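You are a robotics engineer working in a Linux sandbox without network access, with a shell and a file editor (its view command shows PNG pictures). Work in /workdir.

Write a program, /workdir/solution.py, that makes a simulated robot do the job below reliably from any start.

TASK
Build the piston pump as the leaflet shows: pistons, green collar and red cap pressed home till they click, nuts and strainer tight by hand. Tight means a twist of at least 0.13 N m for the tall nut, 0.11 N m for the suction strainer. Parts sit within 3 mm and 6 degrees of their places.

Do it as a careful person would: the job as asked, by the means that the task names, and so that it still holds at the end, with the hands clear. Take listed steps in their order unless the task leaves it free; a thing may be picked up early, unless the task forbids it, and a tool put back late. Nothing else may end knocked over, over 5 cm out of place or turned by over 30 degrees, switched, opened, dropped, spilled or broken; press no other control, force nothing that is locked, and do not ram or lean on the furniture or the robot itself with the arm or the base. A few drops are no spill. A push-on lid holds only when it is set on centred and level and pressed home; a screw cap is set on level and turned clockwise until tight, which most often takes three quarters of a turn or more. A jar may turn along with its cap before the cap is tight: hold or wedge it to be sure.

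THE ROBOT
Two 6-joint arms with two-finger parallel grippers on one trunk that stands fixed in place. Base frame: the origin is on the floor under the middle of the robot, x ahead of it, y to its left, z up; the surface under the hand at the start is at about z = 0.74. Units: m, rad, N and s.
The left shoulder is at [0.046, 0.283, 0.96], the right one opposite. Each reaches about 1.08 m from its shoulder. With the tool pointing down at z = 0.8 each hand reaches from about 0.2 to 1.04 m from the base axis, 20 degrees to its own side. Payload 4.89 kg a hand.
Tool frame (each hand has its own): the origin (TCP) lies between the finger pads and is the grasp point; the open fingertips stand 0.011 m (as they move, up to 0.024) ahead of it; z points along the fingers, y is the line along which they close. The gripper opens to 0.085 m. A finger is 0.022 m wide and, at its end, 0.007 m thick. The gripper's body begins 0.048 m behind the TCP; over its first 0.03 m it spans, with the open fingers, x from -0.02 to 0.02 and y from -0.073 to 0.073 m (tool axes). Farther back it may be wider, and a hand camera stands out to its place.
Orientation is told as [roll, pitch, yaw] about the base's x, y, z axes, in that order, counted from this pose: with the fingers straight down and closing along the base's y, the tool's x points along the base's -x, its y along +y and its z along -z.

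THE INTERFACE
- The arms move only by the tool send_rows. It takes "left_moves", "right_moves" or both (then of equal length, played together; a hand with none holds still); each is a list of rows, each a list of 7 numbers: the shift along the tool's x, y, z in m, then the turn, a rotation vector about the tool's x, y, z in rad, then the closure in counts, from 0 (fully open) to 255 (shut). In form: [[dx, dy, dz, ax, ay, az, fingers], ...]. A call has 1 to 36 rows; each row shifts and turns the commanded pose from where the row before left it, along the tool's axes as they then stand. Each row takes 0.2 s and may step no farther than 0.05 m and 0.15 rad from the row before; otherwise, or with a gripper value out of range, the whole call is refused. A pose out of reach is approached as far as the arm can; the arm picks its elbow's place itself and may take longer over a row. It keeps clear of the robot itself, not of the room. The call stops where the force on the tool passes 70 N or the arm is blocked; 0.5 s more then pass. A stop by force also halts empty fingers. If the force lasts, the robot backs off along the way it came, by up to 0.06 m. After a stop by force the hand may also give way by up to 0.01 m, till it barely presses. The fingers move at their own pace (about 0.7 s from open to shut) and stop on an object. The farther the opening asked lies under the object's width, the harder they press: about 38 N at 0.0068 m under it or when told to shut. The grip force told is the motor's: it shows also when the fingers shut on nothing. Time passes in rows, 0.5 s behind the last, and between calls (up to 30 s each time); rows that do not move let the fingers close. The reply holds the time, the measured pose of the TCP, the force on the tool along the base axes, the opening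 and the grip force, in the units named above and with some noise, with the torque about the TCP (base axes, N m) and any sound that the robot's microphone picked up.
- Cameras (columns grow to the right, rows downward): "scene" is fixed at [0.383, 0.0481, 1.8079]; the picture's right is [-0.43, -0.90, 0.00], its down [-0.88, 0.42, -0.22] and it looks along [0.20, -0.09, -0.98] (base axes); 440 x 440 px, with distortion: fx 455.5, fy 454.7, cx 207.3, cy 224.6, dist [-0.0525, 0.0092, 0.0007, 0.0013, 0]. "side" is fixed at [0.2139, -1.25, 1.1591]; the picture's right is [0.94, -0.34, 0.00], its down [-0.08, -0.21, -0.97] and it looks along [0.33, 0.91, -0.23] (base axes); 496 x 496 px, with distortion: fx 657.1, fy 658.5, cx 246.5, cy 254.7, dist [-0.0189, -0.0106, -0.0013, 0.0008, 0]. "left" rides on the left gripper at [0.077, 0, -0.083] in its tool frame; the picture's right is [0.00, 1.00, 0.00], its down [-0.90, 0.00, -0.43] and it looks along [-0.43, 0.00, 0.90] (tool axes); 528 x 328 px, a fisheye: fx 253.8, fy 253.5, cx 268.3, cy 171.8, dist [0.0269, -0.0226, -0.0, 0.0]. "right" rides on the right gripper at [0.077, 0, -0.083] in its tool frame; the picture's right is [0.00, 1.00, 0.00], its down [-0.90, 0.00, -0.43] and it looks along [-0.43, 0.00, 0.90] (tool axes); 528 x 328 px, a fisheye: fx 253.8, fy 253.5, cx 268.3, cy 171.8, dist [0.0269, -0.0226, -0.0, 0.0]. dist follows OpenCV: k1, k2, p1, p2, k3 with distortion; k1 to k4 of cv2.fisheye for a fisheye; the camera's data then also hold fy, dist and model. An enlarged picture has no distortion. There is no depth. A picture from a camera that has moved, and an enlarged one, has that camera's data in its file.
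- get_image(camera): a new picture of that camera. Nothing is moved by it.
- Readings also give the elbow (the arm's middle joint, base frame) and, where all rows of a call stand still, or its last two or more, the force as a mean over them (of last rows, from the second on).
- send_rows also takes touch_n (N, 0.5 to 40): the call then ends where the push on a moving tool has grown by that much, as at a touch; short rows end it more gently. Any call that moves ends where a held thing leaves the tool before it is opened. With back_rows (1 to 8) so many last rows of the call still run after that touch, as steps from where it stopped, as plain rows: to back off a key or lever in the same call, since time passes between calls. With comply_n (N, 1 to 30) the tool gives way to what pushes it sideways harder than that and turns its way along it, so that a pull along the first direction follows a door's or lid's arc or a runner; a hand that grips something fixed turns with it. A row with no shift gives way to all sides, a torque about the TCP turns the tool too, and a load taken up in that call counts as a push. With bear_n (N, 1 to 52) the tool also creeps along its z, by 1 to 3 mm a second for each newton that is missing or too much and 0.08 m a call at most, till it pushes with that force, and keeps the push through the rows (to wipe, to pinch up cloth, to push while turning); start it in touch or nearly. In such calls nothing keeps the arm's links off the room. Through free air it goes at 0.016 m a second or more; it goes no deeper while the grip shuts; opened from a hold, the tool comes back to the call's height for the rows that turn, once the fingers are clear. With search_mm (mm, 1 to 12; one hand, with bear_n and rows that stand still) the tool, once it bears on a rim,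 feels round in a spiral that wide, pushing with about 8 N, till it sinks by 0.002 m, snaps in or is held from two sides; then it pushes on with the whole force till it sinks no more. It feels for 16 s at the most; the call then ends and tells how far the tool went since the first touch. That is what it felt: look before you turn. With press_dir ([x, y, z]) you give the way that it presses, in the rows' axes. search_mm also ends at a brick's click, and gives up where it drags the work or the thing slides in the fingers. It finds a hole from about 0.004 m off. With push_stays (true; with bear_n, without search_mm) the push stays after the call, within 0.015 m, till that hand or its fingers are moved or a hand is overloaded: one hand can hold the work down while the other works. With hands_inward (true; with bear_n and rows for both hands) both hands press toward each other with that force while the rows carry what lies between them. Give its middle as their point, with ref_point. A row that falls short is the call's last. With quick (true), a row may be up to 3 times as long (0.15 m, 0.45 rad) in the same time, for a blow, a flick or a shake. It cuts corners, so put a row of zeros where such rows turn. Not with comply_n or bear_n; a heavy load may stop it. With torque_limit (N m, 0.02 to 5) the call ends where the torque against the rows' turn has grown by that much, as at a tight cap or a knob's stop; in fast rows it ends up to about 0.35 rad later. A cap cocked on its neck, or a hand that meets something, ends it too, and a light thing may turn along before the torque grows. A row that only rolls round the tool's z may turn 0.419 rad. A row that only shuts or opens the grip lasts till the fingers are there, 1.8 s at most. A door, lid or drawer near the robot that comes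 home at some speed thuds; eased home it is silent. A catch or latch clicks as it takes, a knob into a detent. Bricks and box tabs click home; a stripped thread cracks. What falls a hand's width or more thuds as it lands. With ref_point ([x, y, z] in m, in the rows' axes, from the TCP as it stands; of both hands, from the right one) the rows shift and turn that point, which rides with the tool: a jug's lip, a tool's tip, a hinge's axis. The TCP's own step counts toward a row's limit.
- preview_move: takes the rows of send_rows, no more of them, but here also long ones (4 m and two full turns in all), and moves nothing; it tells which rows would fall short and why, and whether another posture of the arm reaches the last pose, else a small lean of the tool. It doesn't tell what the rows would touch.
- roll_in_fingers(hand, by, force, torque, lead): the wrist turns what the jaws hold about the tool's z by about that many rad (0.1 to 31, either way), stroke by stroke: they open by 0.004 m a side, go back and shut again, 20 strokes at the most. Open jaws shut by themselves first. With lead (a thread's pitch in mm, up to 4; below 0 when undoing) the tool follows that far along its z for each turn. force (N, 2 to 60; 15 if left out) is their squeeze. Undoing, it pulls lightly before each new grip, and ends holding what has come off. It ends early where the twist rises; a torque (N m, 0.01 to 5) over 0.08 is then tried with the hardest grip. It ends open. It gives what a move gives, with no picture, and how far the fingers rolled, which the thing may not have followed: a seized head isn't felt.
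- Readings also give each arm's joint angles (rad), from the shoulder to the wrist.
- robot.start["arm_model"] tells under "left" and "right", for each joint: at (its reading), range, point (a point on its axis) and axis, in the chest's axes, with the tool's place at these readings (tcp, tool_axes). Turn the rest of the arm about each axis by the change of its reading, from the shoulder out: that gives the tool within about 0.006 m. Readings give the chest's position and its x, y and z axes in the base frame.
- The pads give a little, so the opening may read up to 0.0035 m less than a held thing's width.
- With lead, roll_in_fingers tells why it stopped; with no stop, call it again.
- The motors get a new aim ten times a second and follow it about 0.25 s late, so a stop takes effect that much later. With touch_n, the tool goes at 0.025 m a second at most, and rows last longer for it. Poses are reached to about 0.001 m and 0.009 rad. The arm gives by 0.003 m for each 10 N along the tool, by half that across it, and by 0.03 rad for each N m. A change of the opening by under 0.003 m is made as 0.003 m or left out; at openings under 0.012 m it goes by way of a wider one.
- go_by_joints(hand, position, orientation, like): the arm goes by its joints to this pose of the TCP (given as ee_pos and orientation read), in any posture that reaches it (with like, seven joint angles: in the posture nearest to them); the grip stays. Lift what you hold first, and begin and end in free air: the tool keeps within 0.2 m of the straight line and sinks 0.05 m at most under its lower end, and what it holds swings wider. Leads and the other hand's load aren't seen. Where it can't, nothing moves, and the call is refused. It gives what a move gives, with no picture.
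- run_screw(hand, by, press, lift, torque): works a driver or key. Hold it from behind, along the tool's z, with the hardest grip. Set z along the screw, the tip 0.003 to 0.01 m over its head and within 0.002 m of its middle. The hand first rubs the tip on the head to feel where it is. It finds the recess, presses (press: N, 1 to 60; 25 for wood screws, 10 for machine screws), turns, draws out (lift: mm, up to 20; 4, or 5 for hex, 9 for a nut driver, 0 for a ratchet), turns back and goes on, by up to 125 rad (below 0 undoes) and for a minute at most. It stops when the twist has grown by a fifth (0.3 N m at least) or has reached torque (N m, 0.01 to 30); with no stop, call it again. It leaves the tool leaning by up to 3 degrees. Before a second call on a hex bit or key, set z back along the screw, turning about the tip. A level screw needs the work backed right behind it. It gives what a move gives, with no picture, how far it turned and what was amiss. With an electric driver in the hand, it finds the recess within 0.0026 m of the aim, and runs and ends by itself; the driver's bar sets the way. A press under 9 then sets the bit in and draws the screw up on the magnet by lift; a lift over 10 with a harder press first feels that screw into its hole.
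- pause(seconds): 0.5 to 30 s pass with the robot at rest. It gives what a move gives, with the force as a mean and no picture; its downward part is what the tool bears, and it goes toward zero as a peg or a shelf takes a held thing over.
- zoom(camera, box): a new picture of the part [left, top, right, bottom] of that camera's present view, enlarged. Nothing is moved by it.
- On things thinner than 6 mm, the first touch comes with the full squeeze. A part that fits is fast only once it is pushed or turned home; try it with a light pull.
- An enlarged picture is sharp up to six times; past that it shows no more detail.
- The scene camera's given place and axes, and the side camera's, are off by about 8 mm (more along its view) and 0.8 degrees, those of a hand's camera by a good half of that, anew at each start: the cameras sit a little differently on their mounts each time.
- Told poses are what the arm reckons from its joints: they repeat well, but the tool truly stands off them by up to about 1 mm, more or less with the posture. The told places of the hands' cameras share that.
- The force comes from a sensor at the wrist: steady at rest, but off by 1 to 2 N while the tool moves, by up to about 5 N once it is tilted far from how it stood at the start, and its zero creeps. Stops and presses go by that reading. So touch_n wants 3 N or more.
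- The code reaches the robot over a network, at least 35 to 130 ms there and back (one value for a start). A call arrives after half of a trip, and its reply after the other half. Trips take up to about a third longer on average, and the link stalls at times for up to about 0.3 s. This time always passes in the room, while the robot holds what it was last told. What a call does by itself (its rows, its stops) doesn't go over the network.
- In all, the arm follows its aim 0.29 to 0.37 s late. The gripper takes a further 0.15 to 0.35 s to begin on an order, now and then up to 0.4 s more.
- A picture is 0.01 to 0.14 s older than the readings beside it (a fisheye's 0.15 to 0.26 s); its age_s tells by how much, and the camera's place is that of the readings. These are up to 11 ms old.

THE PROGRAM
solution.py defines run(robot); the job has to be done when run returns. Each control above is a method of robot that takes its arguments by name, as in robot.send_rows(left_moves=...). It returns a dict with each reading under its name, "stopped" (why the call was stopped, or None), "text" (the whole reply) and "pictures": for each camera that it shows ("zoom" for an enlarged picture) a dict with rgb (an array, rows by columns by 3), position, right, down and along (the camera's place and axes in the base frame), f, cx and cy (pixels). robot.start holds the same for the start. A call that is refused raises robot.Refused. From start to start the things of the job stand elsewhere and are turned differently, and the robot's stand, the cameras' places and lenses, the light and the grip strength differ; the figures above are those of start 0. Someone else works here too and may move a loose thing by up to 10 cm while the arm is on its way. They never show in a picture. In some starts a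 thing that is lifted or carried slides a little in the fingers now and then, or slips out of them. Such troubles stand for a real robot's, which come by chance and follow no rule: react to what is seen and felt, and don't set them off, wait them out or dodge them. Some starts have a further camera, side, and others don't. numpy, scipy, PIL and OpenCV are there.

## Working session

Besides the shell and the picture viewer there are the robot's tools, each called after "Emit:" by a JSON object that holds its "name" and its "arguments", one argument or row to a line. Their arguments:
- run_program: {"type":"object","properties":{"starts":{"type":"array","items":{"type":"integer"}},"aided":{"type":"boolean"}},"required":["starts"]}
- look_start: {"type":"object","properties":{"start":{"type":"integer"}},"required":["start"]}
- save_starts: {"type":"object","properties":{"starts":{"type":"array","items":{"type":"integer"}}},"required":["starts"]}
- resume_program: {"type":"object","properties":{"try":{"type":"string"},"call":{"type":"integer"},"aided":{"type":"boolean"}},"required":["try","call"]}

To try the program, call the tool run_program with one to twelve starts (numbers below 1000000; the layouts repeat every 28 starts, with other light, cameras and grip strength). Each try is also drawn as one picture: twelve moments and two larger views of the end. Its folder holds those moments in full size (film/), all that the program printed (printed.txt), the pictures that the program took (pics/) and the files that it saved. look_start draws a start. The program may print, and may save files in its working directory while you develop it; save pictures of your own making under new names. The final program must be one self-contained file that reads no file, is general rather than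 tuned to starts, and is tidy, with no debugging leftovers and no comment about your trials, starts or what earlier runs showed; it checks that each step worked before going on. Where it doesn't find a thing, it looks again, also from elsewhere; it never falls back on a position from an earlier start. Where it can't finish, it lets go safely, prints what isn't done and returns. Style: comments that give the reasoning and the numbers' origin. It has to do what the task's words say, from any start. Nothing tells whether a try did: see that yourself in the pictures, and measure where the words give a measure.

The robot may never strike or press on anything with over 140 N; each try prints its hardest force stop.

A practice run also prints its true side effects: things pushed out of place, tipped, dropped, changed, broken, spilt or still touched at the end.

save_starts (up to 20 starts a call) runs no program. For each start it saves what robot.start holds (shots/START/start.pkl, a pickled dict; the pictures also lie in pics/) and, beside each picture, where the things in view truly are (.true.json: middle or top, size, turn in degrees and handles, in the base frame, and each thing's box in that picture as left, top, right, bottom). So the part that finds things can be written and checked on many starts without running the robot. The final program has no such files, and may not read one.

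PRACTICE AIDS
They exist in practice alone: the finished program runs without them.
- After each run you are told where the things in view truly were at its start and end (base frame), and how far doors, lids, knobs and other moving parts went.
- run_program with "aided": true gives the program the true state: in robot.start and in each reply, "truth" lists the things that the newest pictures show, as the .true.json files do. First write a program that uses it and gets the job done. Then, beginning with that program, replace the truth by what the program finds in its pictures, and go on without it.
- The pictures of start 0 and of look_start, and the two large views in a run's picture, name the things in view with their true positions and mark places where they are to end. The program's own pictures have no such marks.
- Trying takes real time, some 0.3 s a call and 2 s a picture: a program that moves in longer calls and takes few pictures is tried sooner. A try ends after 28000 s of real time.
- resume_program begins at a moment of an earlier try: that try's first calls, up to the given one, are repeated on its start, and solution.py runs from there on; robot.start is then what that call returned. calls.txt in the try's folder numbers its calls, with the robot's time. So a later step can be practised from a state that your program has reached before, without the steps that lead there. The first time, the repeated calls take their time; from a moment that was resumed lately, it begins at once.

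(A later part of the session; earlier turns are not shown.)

View /workdir/v/a.png

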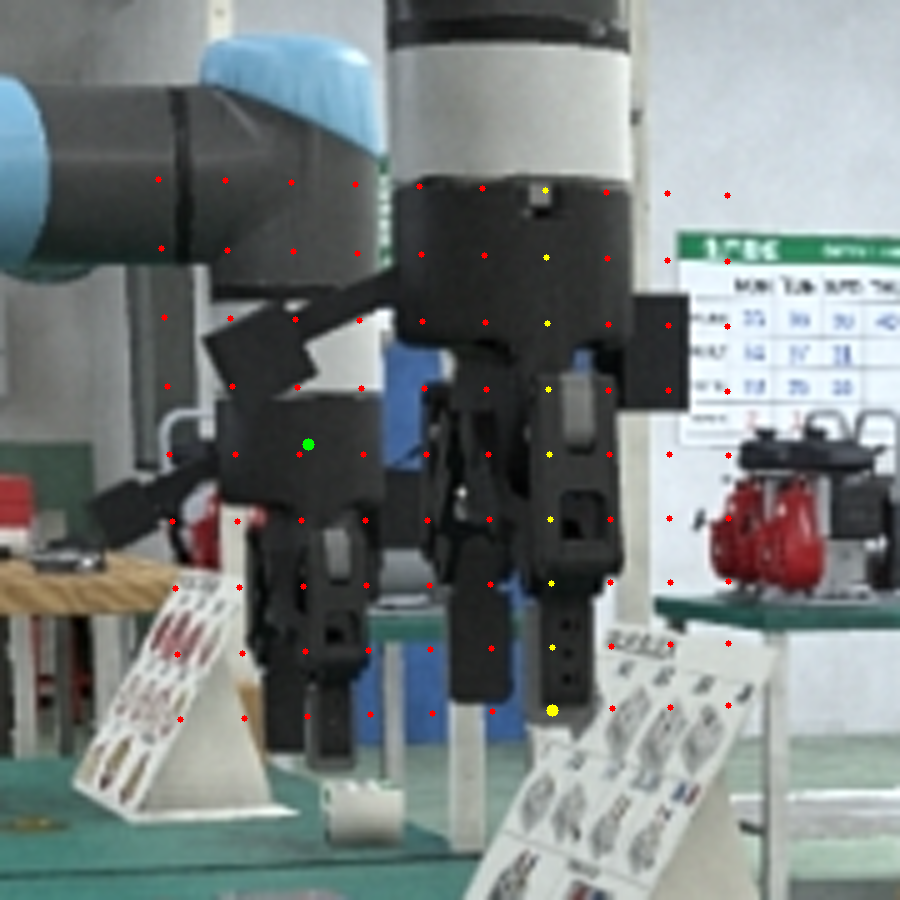

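```bash
cd /workdir && wc -l src/*.py wrap.py build.py && cat src/a_geometry.py src/b_parts.py
```

```text
  196 src/a_geometry.py
  141 src/b_parts.py
  160 src/c_vision.py
  153 src/d_finding.py
  148 src/e_hand.py
   62 src/f_plan.py
  131 src/g_cell.py
  192 src/h_job.py
   93 wrap.py
   24 build.py
 1300 total
"""Builds the piston pump in the order of its leaflet.

Each hand camera is first calibrated on the pump's housing. Every part is then found by fitting a
model of its edges to enlarged pictures, picked, measured again between the fingers, put in its place
by feel, and checked there before the next one is fetched.

Lengths are in mm and angles in rad, except at the robot's interface. A pose is a 4 x 4 matrix in the
base frame. The parts' dimensions were measured from pictures taken from several sides.
"""
import cv2
import numpy as np
from scipy.optimize import least_squares
from scipy.spatial.transform import Rotation

DEG = np.pi / 180
UP = np.array([0., 0., 1.])


# ---------------------------------------------------------------------------------------- poses

def pose(at=(0, 0, 0), yaw=0., pitch=0., roll=0.):
    matrix = np.eye(4)
    matrix[:3, :3] = Rotation.from_euler("xyz", [roll, pitch, yaw]).as_matrix()
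    matrix[:3, 3] = at
    return matrix


def nudge(six):
    """The pose of a small shift (first three numbers) and turn (last three, a rotation vector)."""
    matrix = np.eye(4)
    matrix[:3, :3] = cv2.Rodrigues(np.asarray(six[3:], float))[0]
    matrix[:3, 3] = six[:3]
    return matrix


def inverse(frame):
    return np.linalg.inv(frame)


def apply(frame, points):
    return np.asarray(points, float) @ frame[:3, :3].T + frame[:3, 3]


def origin(frame):
    return frame[:3, 3].copy()


def shifted(frame, by):
    return pose(by) @ frame


def yaw_of(frame):
    return np.arctan2(frame[1, 0], frame[0, 0])


def tilt_of(frame):
    return np.arccos(np.clip(frame[2, 2], -1, 1))


def wrap(angle, period=2 * np.pi):
    return (angle + period / 2) % period - period / 2


def polar(radius, angle, z=0.):
    return np.array([radius * np.cos(angle), radius * np.sin(angle), z])


def length(vector):
    return float(np.linalg.norm(vector))


def span(reach, step):
    """Evenly spaced values from -reach to reach, with 0 among them."""
    count = int(round(reach / step))
    return np.arange(-count, count + 1) * step


def grid(reach, step, axes=((1, 0, 0), (0, 1, 0))):
    """Shifts that fill a disc in the plane of two axes."""
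    a, b = (v.ravel() for v in np.meshgrid(span(reach, step), span(reach, step)))
    return (np.c_[a, b] @ np.asarray(axes, float))[np.hypot(a, b) <= reach + step / 2]


# --------------------------------------------------------------------------------------- shapes

class Shape:
    """What a camera can see of a thing: its edges, and the solids that may hide them."""
    SKIN = 0.3                                   # solids are this much thinner than their edges
    RAY = np.geomspace(0.7, 130, 30)             # where a line of sight is tested for solids

    def __init__(self, spacing=2.):
        self.spacing = spacing
        self.points, self.tangents = np.zeros((0, 3)), np.zeros((0, 3))
        self.walls, self.solids = [], []

    def _add(self, points, tangents):
        self.points = np.vstack([self.points, points])
        self.tangents = np.vstack([self.tangents, tangents])
        return self

    def _segment(self, a, b):
        a, b = np.asarray(a, float), np.asarray(b, float)
        count = max(2, int(length(b - a) / self.spacing))
        share = (np.arange(count)[:, None] + 0.5) / count
        return a + (b - a) * share, np.tile((b - a) / length(b - a), (count, 1))

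    def line(self, a, b):
        return self._add(*self._segment(a, b))

    def circle(self, radius, z, at=(0, 0), frame=np.eye(4), flutes=0, depth=0.):
        a = np.linspace(0, 2 * np.pi, max(14, int(2 * np.pi * radius / self.spacing)), endpoint=False)
        points, ahead = (np.c_[at[0] + r * np.cos(b), at[1] + r * np.sin(b), np.full(len(a), z)]
                         for b in (a, a + 1e-4) for r in [radius * (1 - depth * np.sin(flutes * b / 2) ** 2)])
        tangents = (ahead - points) / np.linalg.norm(ahead - points, axis=1)[:, None]
        return self._add(apply(frame, points), tangents @ frame[:3, :3].T)

    def polygon(self, corners, z, rounding=0.):
        """The sides of a polygon, without their ends where the corners are rounded."""
        corners = np.c_[corners, np.full(len(corners), z)]
        for a, b in zip(corners, np.roll(corners, -1, axis=0)):
            trim = (b - a) / length(b - a) * rounding
            self.line(a + trim, b - trim)
        return self

    def drum(self, profile, at=(0, 0), bore=0., outline=True):
        """A turned solid; the profile is a list of (radius, z), rising."""
        radii, heights = np.array(profile, float).T

        def inside(p):
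            r = np.hypot(p[..., 0] - at[0], p[..., 1] - at[1])
            return ((p[..., 2] > heights[0] + self.SKIN) & (p[..., 2] < heights[-1] - self.SKIN)
                    & (r < np.interp(p[..., 2], heights, radii) - self.SKIN) & (r >= bore + self.SKIN * (bore > 0)))
        self.solids.append(inside)
        if outline:
            self.walls += [(np.array(at, float), r0, z0 + 0.5, z1 - 0.5)
                           for (r0, z0), (r1, z1) in zip(profile, profile[1:]) if r0 == r1 and z1 - z0 > 3]
        return self

    def prism(self, corners, z0, z1):
        """A convex upright solid; the corners run anticlockwise."""
        corners = np.asarray(corners, float)
        sides = np.roll(corners, -1, axis=0) - corners
        normals = np.c_[sides[:, 1], -sides[:, 0]] / np.linalg.norm(sides, axis=1)[:, None]
        limits = (normals * corners).sum(axis=1) - self.SKIN
        self.solids.append(lambda p: (p[..., 2] > z0 + self.SKIN) & (p[..., 2] < z1 - self.SKIN)
                           & (p[..., :2] @ normals.T < limits).all(axis=-1))
        return self

    def contains(self, points):
        return np.any([inside(points) for inside in self.solids], axis=0)

    def seen(self, frame, view, others=()):
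        """The edges that the view can show when the thing stands at frame: points and tangents in the
        thing's own axes. others lists the (shape, pose) of things that may be in the way."""
        eye = apply(inverse(frame), view.eye)
        parts = [(self.points, self.tangents)]
        for at, radius, z0, z1 in self.walls:
            dx, dy = eye[:2] - at
            if np.hypot(dx, dy) > 2 * radius:
                half = np.arccos(radius / np.hypot(dx, dy))
                for angle in np.arctan2(dy, dx) + np.array([-half, half]):
                    parts.append(self._segment(polar(radius, angle, z0) + [*at, 0], polar(radius, angle, z1) + [*at, 0]))
        points, tangents = (np.vstack(column) for column in zip(*parts))
        sight = (eye - points) / np.linalg.norm(eye - points, axis=1)[:, None]
        rays = points[:, None] + sight[:, None] * self.RAY[:, None]
        hidden = self.contains(rays).any(axis=1) | (np.abs((sight * tangents).sum(axis=1)) > 0.97)
        for shape, where in [*others, *view.fingers]:
            hidden |= shape.contains(apply(inverse(where) @ frame, rays)).any(axis=1)
        shown = ~hidden & view.holds(apply(frame, points))
        return points[shown], tangents[shown]


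def rectangle(x0, x1, y0, y1):
    return [(x0, y0), (x1, y0), (x1, y1), (x0, y1)]


def hexagon(across_flats, at=(0, 0)):
    return [polar(across_flats / np.sqrt(3), k * 60 * DEG)[:2] + at for k in range(6)]


def tip_depth(opening):
    """How far the fingertips stand ahead of the TCP: they swing on 57.5 mm links whose pivots lie
    5.7 mm outside the pads of the shut gripper; 11 mm when open, 24.5 mm at the most."""
    return np.sqrt(57.5 ** 2 - (opening / 2 - 5.7) ** 2) - 33.0


def finger_shape(opening):
    """The fingers in the hand's axes (x ahead, z up): pads, their backs, and the links above them."""
    shape, tip = Shape(), -tip_depth(opening)
    for side in (-1, 1):
        for half_width, inner, outer, z0, z1 in ((11.8, -0.4, 8.5, tip - 0.8, tip + 40), (9, 0, 15, tip + 8, tip + 45),
                                                 (21, -1.5, 45, tip + 36, 90)):
            y0, y1 = sorted([side * (opening / 2 + inner), side * (opening / 2 + outer)])
            shape.prism(rectangle(-half_width, half_width, y0, y1), z0, z1)
    return shape


# --------------------------------------------------------------- the fixtures, and the pump's plan
# The housing's axes: origin on the bench under its middle, x towards the element of the leaflet's step 4.

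DECK = 34.                                       # the housing's top, over the bench
SEAT = 27.                                       # the floor of the main bearing's seat
STUD_CIRCLE, STUD_TOP = 55., 99.
STUD_ANGLES = np.array([60, -60, 192]) * DEG     # uneven, so that the ring fits one way only
ELEMENT_ANGLES = np.array([0, 120, -120]) * DEG
DOWEL_CIRCLE, DOWEL_SPACING = 59.5, 17.


def housing_shape():
    shape = Shape(spacing=4.)
    shape.polygon(rectangle(-91, 91, -91, 91), 7.3, rounding=12).prism(rectangle(-91, 91, -91, 91), 0, 7.3)
    shape.prism(rectangle(-72, 72, -72, 72), 7, 15.2)
    for x, y in rectangle(-62, 62, -62, 62):
        shape.circle(4.1, 15.2, (x, y))
    shape.circle(70, DECK).drum([(71, 15), (71, DECK - 1), (70, DECK)], bore=21.2, outline=False)
    shape.circle(22.15, DECK).circle(11.15, SEAT - 0.7)
    for angle in STUD_ANGLES:
        at = polar(STUD_CIRCLE, angle)[:2]
        shape.drum([(4.87, DECK + 8), (4.87, STUD_TOP - 18), (5, STUD_TOP)], at).circle(4.2, STUD_TOP, at)
    for angle in ELEMENT_ANGLES:
        for side in (-1, 1):
            at = apply(pose(yaw=angle), [DOWEL_CIRCLE, side * DOWEL_SPACING / 2, 0])[:2]
            shape.drum([(2.96, DECK + 2), (2.96, DECK + 15)], at).circle(2, DECK + 16, at)
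    return shape


HOUSING = housing_shape()


# ------------------------------------------------------------------------------ the loose parts
# A part's axes: origin in the middle of its foot, z up as it sits in the pump.

def loop(radius, z, count=12):
    return np.array([polar(radius, k * 2 * np.pi / count, z) for k in range(count)])


class Kind:
    """A sort of part. period is the turn after which it looks the same (0 if it is round); paint lists
    the (points, colour) that tell it from things of a like outline; askew lists the (pose, period) in
    which it may rest if it does not stand upright."""

    def __init__(self, name, count, radius, height, shape, paint, period=0., askew=()):
        self.name, self.count, self.radius, self.height = name, count, radius, height
        self.shape, self.paint, self.period = shape, paint, period
        self.rests = [(np.eye(4), period), *askew]
        self.middle = np.array([0, 0, height / 2])


def element_shape():
    """x points away from the pump's middle: the port is near the inner face, which has the bore."""
    shape = Shape().prism(rectangle(-15.9, 15.9, -15, 15), 0, 25.2).prism(rectangle(-15.1, 15.1, -14.2, 14.2), 0, 26)
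    shape.polygon(rectangle(-15.9, 15.9, -15, 15), 25.2, rounding=2.5)
    shape.polygon(rectangle(-15.1, 15.1, -14.2, 14.2), 26, rounding=2.5)
    shape.spacing = 1.
    shape.circle(6.2, 26, PORT).circle(5.2, 0, frame=pose(BORE, pitch=90 * DEG))
    for side in (-1, 1):
        shape.circle(3.6, 26, (DOWELS_AT, side * DOWEL_SPACING / 2)).circle(3.25, 25.6, (DOWELS_AT, side * DOWEL_SPACING / 2))
    return shape


def camshaft_shape():
    """x points to the cam's high side."""
    cam = (THROW, 0)
    shape = Shape(1.5).drum([(10, 0), (10, 22)], outline=False).drum([(15.5, 22), (15.5, 24)], cam).circle(15.5, 24, cam)
    shape.drum([(12.4, 24), (12.4, 36.8), (11.2, 38)], cam).circle(11.2, 38, cam).circle(12.4, 36.8, cam)
    return shape.drum([(7, 38), (7, 62.8), (5.8, 64)]).circle(5.8, 64).circle(7, 62.8)


def ring_shape():
    """x points to the brass nipple."""
    shape = Shape(4.).drum([(66, 0), (66, 12)], bore=27, outline=False).circle(65.6, 12).circle(27.2, 12)
    shape.spacing = 1.2                          # the small features alone tell how it is turned
    for angle in STUD_ANGLES:
        shape.circle(5.6, 12, polar(STUD_CIRCLE, angle))
    shape.drum([(5.9, 12), (5.9, 20), (4.7, NIPPLE[2])], NIPPLE[:2]).circle(4.7, NIPPLE[2], NIPPLE).circle(11, 12, NIPPLE)
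    shape.drum([(10.5, 12), (10.5, 16.6), (6, 16.7), (6, 28), (4.8, OUTLET[2])], OUTLET[:2], outline=False)
    return shape.circle(4.8, OUTLET[2], OUTLET)


def nut_shape():
    shape = Shape(1.).prism(hexagon(16.9), 0, 10.7).drum([(8.5, 0), (8.5, 10.7), (7.65, 12)], bore=5.5, outline=False)
    return shape.polygon(hexagon(15.3), 12, 1).polygon(hexagon(16.9), 10.7, 1).circle(5.8, 12).circle(5.35, 11)


def piston_shape():
    """z runs from the head's face to the tip of the stem."""
    shape = Shape(0.8).drum([(7, 0), (7, 2.7), (6.3, 2.8), (6.3, 12), (4, 12.1), (4, 26)], outline=False)
    shape.circle(7, 0).circle(7, 2.7).circle(4, 25.3)
    shape.walls.append((np.zeros(2), 4, 14, 24.5))
    return shape


def tube_shape():
    shape = Shape(1.).drum([(4, 0), (5, 1), (5, 8), (7.5, 8.01), (7.5, 22), (5, 22.01), (5, 29), (4, 30)])
    for radius, z in ((4, 0), (5, 3.2), (5, 4.8), (7.5, 8)):      # end, O-ring and shoulder; both ends are alike
        shape.circle(radius, z).circle(radius, 30 - z)
    return shape


def bearing_shape(radius, height, edges):
    shape = Shape().drum([(radius, 0), (radius, height - 0.7), (edges[0], height)], bore=edges[-1], outline=False)
    for edge in edges:
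        shape.circle(edge, height)
    return shape


PORT, BORE, DOWELS_AT = np.array([-6.9, 0, 26]), np.array([-15.9, 0, 14]), 8.6      # on an element
THROW = 2.                                       # the cam's middle lies this far off the shaft's
NIPPLE, OUTLET = np.array([47, 0, 21.1]), np.array([-27.8, 38.1, 29.1])      # their tops, on the ring
TRAY_TOP, PEG_SHOULDER, RACK_TOP = 16., 24., 27.7
RACK_SLOTS = [pose((-20.2, y, 16.8), pitch=87 * DEG) for y in (-46, 0, 46)]  # the pistons droop by 3 degrees

MAIN_BEARING = Kind("main bearing", 1, 21, 12, bearing_shape(21, 12, (20.2, 17.9, 12.3, 10)),
                    [(loop(15, 12), "dark"), (loop(19.1, 12), "grey")])
CAM_BEARING = Kind("cam bearing", 1, 19, 14, bearing_shape(19, 14, (18.5, 17.1, 13.8, 12.5)), [(loop(15.4, 14), "orange")])
ELEMENT = Kind("pump element", 3, 21, 26, element_shape(), [(loop(11.5, 26)[[0, 3, 4, 8, 9]], "grey")], 2 * np.pi)
CAMSHAFT = Kind("camshaft", 1, 17.5, 64, camshaft_shape(), [(loop(3, 64), "grey")], 2 * np.pi)
COLLAR = Kind("green collar", 1, 17, 8,
              Shape(1.1).drum([(16.5, 0), (16.5, 8)], bore=7, outline=False)
              .circle(16.5, 8, flutes=20, depth=0.03).circle(7.3, 7.2, flutes=20, depth=0.03), [(loop(12, 8), "green")], 18 * DEG)
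TUBE = Kind("transfer tube", 3, 7.5, 30, tube_shape(), [(loop(2, 30, 6), "brass")],
            askew=[(pose((0, 0, 7.5), pitch=90 * DEG), np.pi)])
RING = Kind("collector ring", 1, 66, 29, ring_shape(), [(loop(32, 12), "grey")], 2 * np.pi)
NUT = Kind("tall nut", 3, 10, 12, nut_shape(), [(loop(6.8, 12), "grey")], 60 * DEG,
           askew=[(pose((0, 0, PEG_SHOULDER - TRAY_TOP)), 60 * DEG)]
           + [(pose((0, 0, 5), pitch=35 * DEG) @ pose(yaw=turn), 2 * np.pi) for turn in (0, 30 * DEG)])
CAP = Kind("red cap", 1, 10, 15, Shape(1.5).drum([(10, 0), (10, 14), (9, 15)]).circle(10, 14).circle(10, 0),
           [(loop(5, 15), "red")])
STRAINER = Kind("suction strainer", 1, 17, 37.5,
                Shape().drum([(16.7, 0), (16.7, 33.8), (17, 33.9), (17, 36.8), (16.2, 37.5)])
                .circle(17, 36.8).circle(16.4, 12).circle(16.7, 0), [(loop(10, 37.5), "dark")])
PISTON = Kind("sprung piston", 3, 7, 26, piston_shape(), [(np.array([(-6, 0, z) for z in range(4, 11)]), "brass")])
BAR = rectangle(-8, 8, -68.2, 68.2)              # the rack's x runs into its holes
RACK = Kind("piston rack", 1, 70, RACK_TOP, Shape(3.).prism(BAR, 0, RACK_TOP).polygon(BAR, RACK_TOP),
            [(np.array([(0, y, RACK_TOP) for y in span(60, 10)]), "blue"),
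             (np.vstack([apply(slot, PISTON.paint[-1][0]) for slot in RACK_SLOTS]), "brass")], 2 * np.pi)
ON_THE_BENCH = [MAIN_BEARING, ELEMENT, CAMSHAFT, CAM_BEARING, COLLAR, TUBE, RING, NUT, CAP, STRAINER]
```

```bash
cd /workdir && cat src/c_vision.py src/d_finding.py
```

```text
# --------------------------------------------------------------------------------------- vision

def camera_of(picture):
    frame = pose(np.array(picture["position"]) * 1000)
    frame[:3, :3] = Rotation.from_matrix(np.array([picture["right"], picture["down"], picture["along"]]).T).as_matrix()
    return frame


class View:
    """An enlarged (so undistorted) picture of a hand camera."""

    def __init__(self, picture, hand_pose, opening, mount_error=np.eye(4), white=np.ones(3)):
        self.rgb = picture["rgb"].astype(np.float32)
        self.smooth = cv2.GaussianBlur(self.rgb, (0, 0), 0.8)
        self.f, self.centre = picture["f"], np.array([picture["cx"], picture["cy"]])
        self.told = camera_of(picture)
        self.hand_pose, self.white = hand_pose, white
        self.fingers = [(finger_shape(opening), hand_pose)]
        self.fields = {}
        self.correct(mount_error)

    def correct(self, mount_error):
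        self.camera = self.told @ mount_error
        self.eye = origin(self.camera)

    def project(self, points):
        q = (points - self.eye) @ self.camera[:3, :3]
        return self.centre + self.f * q[..., :2] / np.maximum(q[..., 2:], 1)

    def project_edges(self, points, tangents):
        """The edges' pixels and their normals in the picture."""
        pixels = self.project(points)
        along = self.project(points + 0.1 * tangents) - pixels
        return pixels, np.c_[along[:, 1], -along[:, 0]] / np.linalg.norm(along, axis=1)[:, None]

    def holds(self, points, margin=4):
        pixels = self.project(points)
        return ((pixels > margin) & (pixels < np.array(self.rgb.shape[1::-1]) - 1 - margin)).all(axis=-1)

    def on_level(self, pixels, z):
        """The points at height z that these pixels show."""
        rays = np.append((pixels - self.centre) / self.f, np.ones_like(pixels[..., :1]), axis=-1) @ self.camera[:3, :3].T
        return self.eye + rays * (z - self.eye[2]) / rays[..., 2:]

    def pixel_size(self, point):
        return length(point - self.eye) / self.f

    def colours(self, points):
        """White-balanced colours at these points; NaN outside the picture."""
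        pixels = self.project(points).astype(np.float32).reshape(-1, points.shape[-2], 2)
        found = cv2.remap(self.smooth, pixels, None, cv2.INTER_LINEAR, borderValue=(np.nan,) * 3)
        return found.reshape(points.shape) / self.white

    def field(self, blur):
        """Edge direction at each pixel as (cos, sin) of twice its angle, of length 1 at a clear edge and
        0 in smooth shading. It depends neither on the brightness nor on which side is the brighter."""
        blur = max(round(blur * 4) / 4, 0.5)
        if blur not in self.fields:
            image = cv2.GaussianBlur(self.rgb, (0, 0), max(0.7, 0.6 * blur))
            gx, gy = (cv2.Sobel(image, cv2.CV_32F, *d, scale=1 / 8) for d in ((1, 0), (0, 1)))
            xx, yy, xy = ((a * b).sum(axis=2) for a, b in ((gx, gx), (gy, gy), (gx, gy)))
            faint = (8 / max(1.3, blur)) ** 2            # a step of some 15 grey levels counts half
            field = np.dstack([xx - yy, 2 * xy]) / (xx + yy + faint)[..., None]
            self.fields[blur] = cv2.GaussianBlur(field, (0, 0), 0.4 * blur)
        return self.fields[blur]

    def edges_near(self, points, tangents, reach):
        """For each model edge, the picture's clearest edge within reach pixels across it: its pixel, the
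        normal, and a weight that is 0 where there is none."""
        pixels, normals = self.project_edges(points, tangents)
        steps = span(reach + 1, 0.5)
        across = pixels[:, None] + normals[:, None] * steps[:, None]
        along = normals[:, None, ::-1] * [-1, 1]
        profile = sum(cv2.remap(self.smooth, (across + k * along).astype(np.float32), None, cv2.INTER_CUBIC,
                                borderMode=cv2.BORDER_REPLICATE) for k in (-1, 0, 1)) / 3
        slope = np.linalg.norm(profile[:, 2:] - profile[:, :-2], axis=2)
        before, peak, after, steps = slope[:, :-2], slope[:, 1:-1], slope[:, 2:], steps[2:-2]
        merit = np.where((peak >= before) & (peak > after), np.sqrt(peak) * np.exp(-(steps / reach) ** 2), 0)
        best = np.arange(len(points)), merit.argmax(axis=1)
        a, b, c = before[best], peak[best], after[best]
        offset = steps[best[1]] + np.clip(0.25 * (a - c) / np.minimum(a - 2 * b + c, -1e-6), -0.25, 0.25)
        return pixels + normals * offset[:, None], normals, (merit[best] > 0) * np.clip((b - 3) / 12, 0, 1)


def scan(view, shape, frames, shifts, step, others=(), most=120):
    """Tries the shape at each of the frames, moved by each of the shifts (step apart). Returns for each
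    frame the best (score, pose), best first; the score is 1 if the picture shows every edge."""
    field = view.field(step / view.pixel_size(origin(frames[0])))
    results = []
    for frame in frames:
        points, tangents = shape.seen(frame, view, others)
        if len(points) < 12:
            continue
        some = np.linspace(0, len(points) - 1, min(most, len(points))).astype(int)
        points = apply(frame, points[some])
        _, n = view.project_edges(points, tangents[some] @ frame[:3, :3].T)
        wanted = np.c_[n[:, 0] ** 2 - n[:, 1] ** 2, 2 * n[:, 0] * n[:, 1]].astype(np.float32).ravel()
        base = ((points - view.eye) @ view.camera[:3, :3]).astype(np.float32)
        moves = (shifts @ view.camera[:3, :3]).astype(np.float32)
        scores = []
        for first in range(0, len(moves), 4000):
            x, y, z = (moves[first:first + 4000, k, None] + base[:, k] for k in range(3))
            found = cv2.remap(field, x / z * np.float32(view.f) + np.float32(view.centre[0]),
                              y / z * np.float32(view.f) + np.float32(view.centre[1]), cv2.INTER_LINEAR)
            scores.append(found.reshape(len(x), -1) @ wanted / len(points))
        scores = np.concatenate(scores)
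        results.append((float(scores.max()), shifted(frame, shifts[scores.argmax()])))
    return sorted(results, key=lambda result: -result[0])


def agreement(view, shape, frame, others=()):
    """The score of scan for this one pose."""
    results = scan(view, shape, [frame], np.zeros((1, 3)), 1.5 * view.pixel_size(origin(frame)), others)
    return results[0][0] if results else 0.


def adjust(views, shape, place, leeway, reaches, others=()):
    """Least squares on the edges. place(x, view) gives the shape's pose for the unknowns x (and may
    correct the view); leeway is how far each unknown is expected from 0, in its own unit. Returns x and
    the share of the model's edges that the pictures show within a pixel."""
    leeway = np.maximum(leeway, 1e-5)
    x = np.zeros(len(leeway))
    for reach in reaches:
        matches = []
        for view in views:
            frame = place(x, view)
            points, tangents = shape.seen(frame, view, others)
            if len(points):
                matches.append((view, points, *view.edges_near(apply(frame, points), tangents @ frame[:3, :3].T, reach)))
        if not matches:
            return x, 0.

        def misfit(trial):
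            return np.concatenate([((view.project(apply(place(trial, view), points)) - pixels) * normals).sum(axis=1)
                                   for view, points, pixels, normals, _ in matches])
        clear = np.concatenate([match[4] for match in matches])
        error = misfit(x)
        slopes = np.array([misfit(x + 1e-3 * unit) - error for unit in np.diag(leeway)]).T / 1e-3
        step = np.zeros(len(x))
        for _ in range(6):
            weight = clear / (1 + ((error + slopes @ step) / (0.35 * reach)) ** 2) ** 2
            # Neighbouring edge points err together, so that about 25 of them count as one measurement.
            normal = slopes.T @ (slopes * weight[:, None]) + 25 * np.eye(len(x))
            step = -np.linalg.solve(normal, slopes.T @ (weight * error) + 25 * x / leeway)
        x = x + step * leeway
    return x, float(np.mean((np.abs(misfit(x)) < 1) & (clear > 0.15)))


def refine(view, shape, frame, leeway, axes=np.eye(4), pivot=(0, 0, 0), others=()):
    """Fits one thing in one view. leeway is for shifts along and turns about the given axes; the turns
    are about the pivot, a point of the thing. Returns the share of edges found, and the pose."""
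    about = axes.copy()
    about[:3, 3] = apply(frame, pivot)
    rest = inverse(about) @ frame
    start = float(np.clip(0.7 / view.pixel_size(origin(frame)), 2, 5))
    x, share = adjust([view], shape, lambda x, _: about @ nudge(x) @ rest, leeway,
                      (start, start, (start + 2) / 2, 2, 2, 2), others)
    return share, about @ nudge(x) @ rest


# ------------------------------------------------------------------------------- finding things

# Hues as (log red/green, log green/blue), with the housing's deck taken as white.
HUES = {"grey": (0, 0), "red": (1.4, 0.05), "orange": (0.55, 0.57), "brass": (0.15, 0.5), "green": (-0.85, 0.6),
        "mat": (-0.45, 0.12), "blue": (-0.45, -0.45)}
COLOURS = np.array([*HUES, "dark"])
LIKELY, SURE = 0.58, 0.8             # of a fit's quality: true ones reach 0.7 to 0.98, chance ones about 0.5


def colour_names(colours):
    logs = np.log(np.nan_to_num(colours) + 0.04)
    hues = logs[..., :2] - logs[..., 1:]
    nearest = np.argmin([((hues - hue) ** 2).sum(axis=-1) for hue in HUES.values()], axis=0)
    return COLOURS[np.where((nearest == 0) & (colours[..., 1] < 0.5), -1, nearest)]


class Thing:
    def __init__(self, kind, frame, quality=1.):
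        self.kind, self.frame, self.quality = kind, frame, quality

    @property
    def middle(self):
        return apply(self.frame, self.kind.middle)

    def overlaps(self, other):
        return length((self.middle - other.middle)[:2]) < 0.75 * (self.kind.radius + other.kind.radius)


def painted(view, kind, frame):
    """The share of the part's telling points that have their colour."""
    if tilt_of(frame) > 60 * DEG:
        # Lying, it shows its side, on which highlights and the mirrored mat leave about half the colour.
        body = apply(frame, kind.middle) + grid(0.8 * kind.radius, 0.2 * kind.radius)
        return 2 * float(np.mean(colour_names(view.colours(body)) == kind.paint[-1][1]))
    return min(float(np.mean(colour_names(view.colours(apply(frame, points))) == colour)) for points, colour in kind.paint)


def best_fit(view, kind, results, leeway, axes=np.eye(4), others=(), paint=0.5):
    """Refines the results of a scan, and returns the best as a Thing; None if none looks like the part."""
    found = []
    for score, frame in results:
        if score > 0.25 and painted(view, kind, frame) >= 0.6 * paint:
            share, frame = refine(view, kind.shape, frame, leeway, axes, kind.middle, others)
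            if painted(view, kind, frame) >= paint:
                found.append(Thing(kind, frame, (share + agreement(view, kind.shape, frame, others)) / 2))
    return max(found, key=lambda thing: thing.quality, default=None)


def locate(view, kind, spot, reach, others=()):
    """The best match for a part that rests within reach of a spot on a level surface, or None."""
    step = max(1., 1.5 * view.pixel_size(spot), kind.radius / 30)
    shifts, found = grid(reach, step), []
    for rest, period in kind.rests:
        rest = shifted(rest, -apply(rest, kind.middle) * [1, 1, 0])
        arm = np.linalg.norm(apply(rest, kind.shape.points)[:, :2], axis=1).max()
        turns = np.arange(0, period, np.clip(2.2 * step / arm, 4 * DEG, 20 * DEG)) if period else [0]
        leeway = [2, 2, 0.3, 0, 0, 0.2 * (period > 0)]
        if 0 < tilt_of(rest) < 60 * DEG:         # it leans on something, at no set angle
            leeway = [2, 2, 1, 0.15, 0.15, 0.3]
        results = scan(view, kind.shape, [pose(spot, turn) @ rest for turn in turns], shifts, step, others)
        found.append(best_fit(view, kind, results[:5], leeway, others=others))
    whole = [thing for thing in found if thing and view.holds(apply(thing.frame, kind.shape.points), 0).mean() > 0.9]
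    return max(whole, key=lambda thing: thing.quality, default=None)


def locate_held(view, kind, held):
    """The best match for a part between the fingers. It may have slid along the pads or swung between
    them, and their middle is up to 2 mm off the told one."""
    hand = view.hand_pose
    frames = [hand @ pose(pitch=pitch) @ held for pitch in span(9 * DEG, 3 * DEG)]
    shifts = np.vstack([grid(7, 0.7, ((1, 0, 0), (0, 0, 1))) + (0, y, 0) for y in span(2.1, 0.7)]) @ hand[:3, :3].T
    return best_fit(view, kind, scan(view, kind.shape, frames, shifts, 0.7)[:3], [2, 1, 2, 0.01, 0.1, 0.02], hand, paint=0)


def blobs(view, mask, level):
    """The patches of a mask that lie wholly in the picture: (mask, middle pixel, half size in mm, area)."""
    mask = cv2.morphologyEx(mask.astype(np.uint8), cv2.MORPH_OPEN, np.ones((2, 2)))
    count, labels, stats, _ = cv2.connectedComponentsWithStats(cv2.morphologyEx(mask, cv2.MORPH_CLOSE, np.ones((3, 3))))
    for label, (left, top, width, height, area) in enumerate(stats[1:], 1):
        centre = np.array([left + (width - 1) / 2, top + (height - 1) / 2])
        scale = view.pixel_size(view.on_level(centre, level))
        if area * scale ** 2 > 40 and min(left, top, mask.shape[1] - left - width, mask.shape[0] - top - height) > 0:
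            yield labels == label, centre, max(width, height) * scale / 2, area * scale ** 2


def things_in(view, housing, kinds):
    """The loose parts in a picture, and points on top of whatever else stands on the bench."""
    names = colour_names(view.smooth / view.white)
    blue, bench = names == "blue", housing[2, 3]
    mask = (~blue & (names != "mat")).astype(np.uint8)
    outline = apply(housing, np.vstack([np.c_[rectangle(-92, 92, -92, 92), np.full(4, 4)], loop(72, DECK, 24)]))
    cv2.fillConvexPoly(mask, cv2.convexHull(view.project(outline).round().astype(np.int32)), 0)
    found = []
    for blob, centre, size, area in blobs(view, mask, bench):
        around = cv2.dilate(blob.astype(np.uint8), np.ones((9, 9))).astype(bool) & ~blob
        level = bench + TRAY_TOP * (blue[around].mean() > 0.6)
        for kind in sorted(set(kinds) - {RACK}, key=lambda kind: abs(size - kind.radius)):
            amount = area * np.mean(names[blob] == kind.paint[0][1])
            if 0.6 * kind.radius < size < 110 and amount > 0.4 * kind.radius ** 2:
                spot = view.on_level(centre, level + 0.6 * kind.height) - UP * 0.6 * kind.height
                found.append(locate(view, kind, spot, max(size - kind.radius, 0) + 7))
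                if found[-1] and found[-1].quality > SURE and size < 1.4 * kind.radius:
                    break                        # this part is all there is to the patch
    if RACK in kinds:
        for _, centre, size, area in blobs(view, blue, bench):
            if 50 < size < 100 and area < 12000:                  # the tray covers twice that
                found.append(locate(view, RACK, view.on_level(centre, bench + 15) - UP * 15, 20))
    # Any wide patch is the leaflet or lies off the bench. The leaflet leans back, so its foot counts most.
    wide = cv2.morphologyEx(mask, cv2.MORPH_OPEN, np.ones((25, 25)))
    clutter = []
    for patch, level, top in ((cv2.erode(blue.astype(np.uint8), np.ones((3, 3))), TRAY_TOP, TRAY_TOP), (wide, 0, 45)):
        rows, columns = np.nonzero(patch[::4, ::4])
        clutter.append(view.on_level(4. * np.c_[columns, rows], bench + level) + UP * (top - level))
    return [thing for thing in found if thing and thing.quality > LIKELY], np.vstack(clutter)


def distinct(things):
    """Of things that claim the same place, the one that fits best."""
    kept = []
    for thing in sorted(things, key=lambda thing: -thing.quality):
        if not any(thing.overlaps(other) for other in kept):
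            kept.append(thing)
    return kept


def find_housing(view, bench):
    """Its rim first, then its turn. None if it is not in the picture."""
    rim = Shape(4.).circle(70.5, DECK).circle(22, DECK).circle(11.15, SEAT - 0.7).drum([(71, 15), (71, DECK - 1)], bore=21, outline=False)
    middle = view.on_level(np.array(view.rgb.shape[1::-1]) / 2, bench)
    score, frame = scan(view, rim, [pose(middle)], grid(300, 2.5), 2.5)[0]
    turned = scan(view, HOUSING, [frame @ pose(yaw=yaw) for yaw in span(np.pi, 4 * DEG)], grid(6, 2), 2, most=300)
    return turned[0][1] if score > 0.5 and turned[0][0] > 0.35 else None


def calibrate(views, housing):
    """The error of a camera's mount and the housing's pose, such that all views of it agree; with the
    share of its edges that they then show."""
    def place(x, view):
        view.correct(nudge(x[:6]))
        return shifted(housing, x[6:9]) @ pose(yaw=x[9])

    def misfit(x):
        return np.concatenate([(view.project(apply(place(x * leeway, view), marks)) - pixels).ravel()
                               for view, pixels in zip(views, seen)] + [3 * x])
    marks, seen, leeway = HOUSING.points[::10], [], np.array([5, 5, 8, 0.01, 0.01, 0.01, 20, 20, 20, 0.05])
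    for view in views:                           # each view by itself gives a first answer
        frames = [shifted(housing, UP * dz) @ pose(yaw=yaw) for dz in span(15, 3) for yaw in span(3 * DEG, 1.5 * DEG)]
        frame = scan(view, HOUSING, frames, grid(24, 1.5), 1.5, most=250)[0][1]
        seen.append(view.project(apply(refine(view, HOUSING, frame, [3, 3, 3, 0.02, 0.02, 0.02])[1], marks)))
    first = least_squares(misfit, np.zeros(10), loss="soft_l1").x * leeway
    x, share = adjust(views, HOUSING, lambda x, view: place(first + x, view), leeway, (3, 2, 2, 2))
    return nudge((first + x)[:6]), place(first + x, views[0]), share
```

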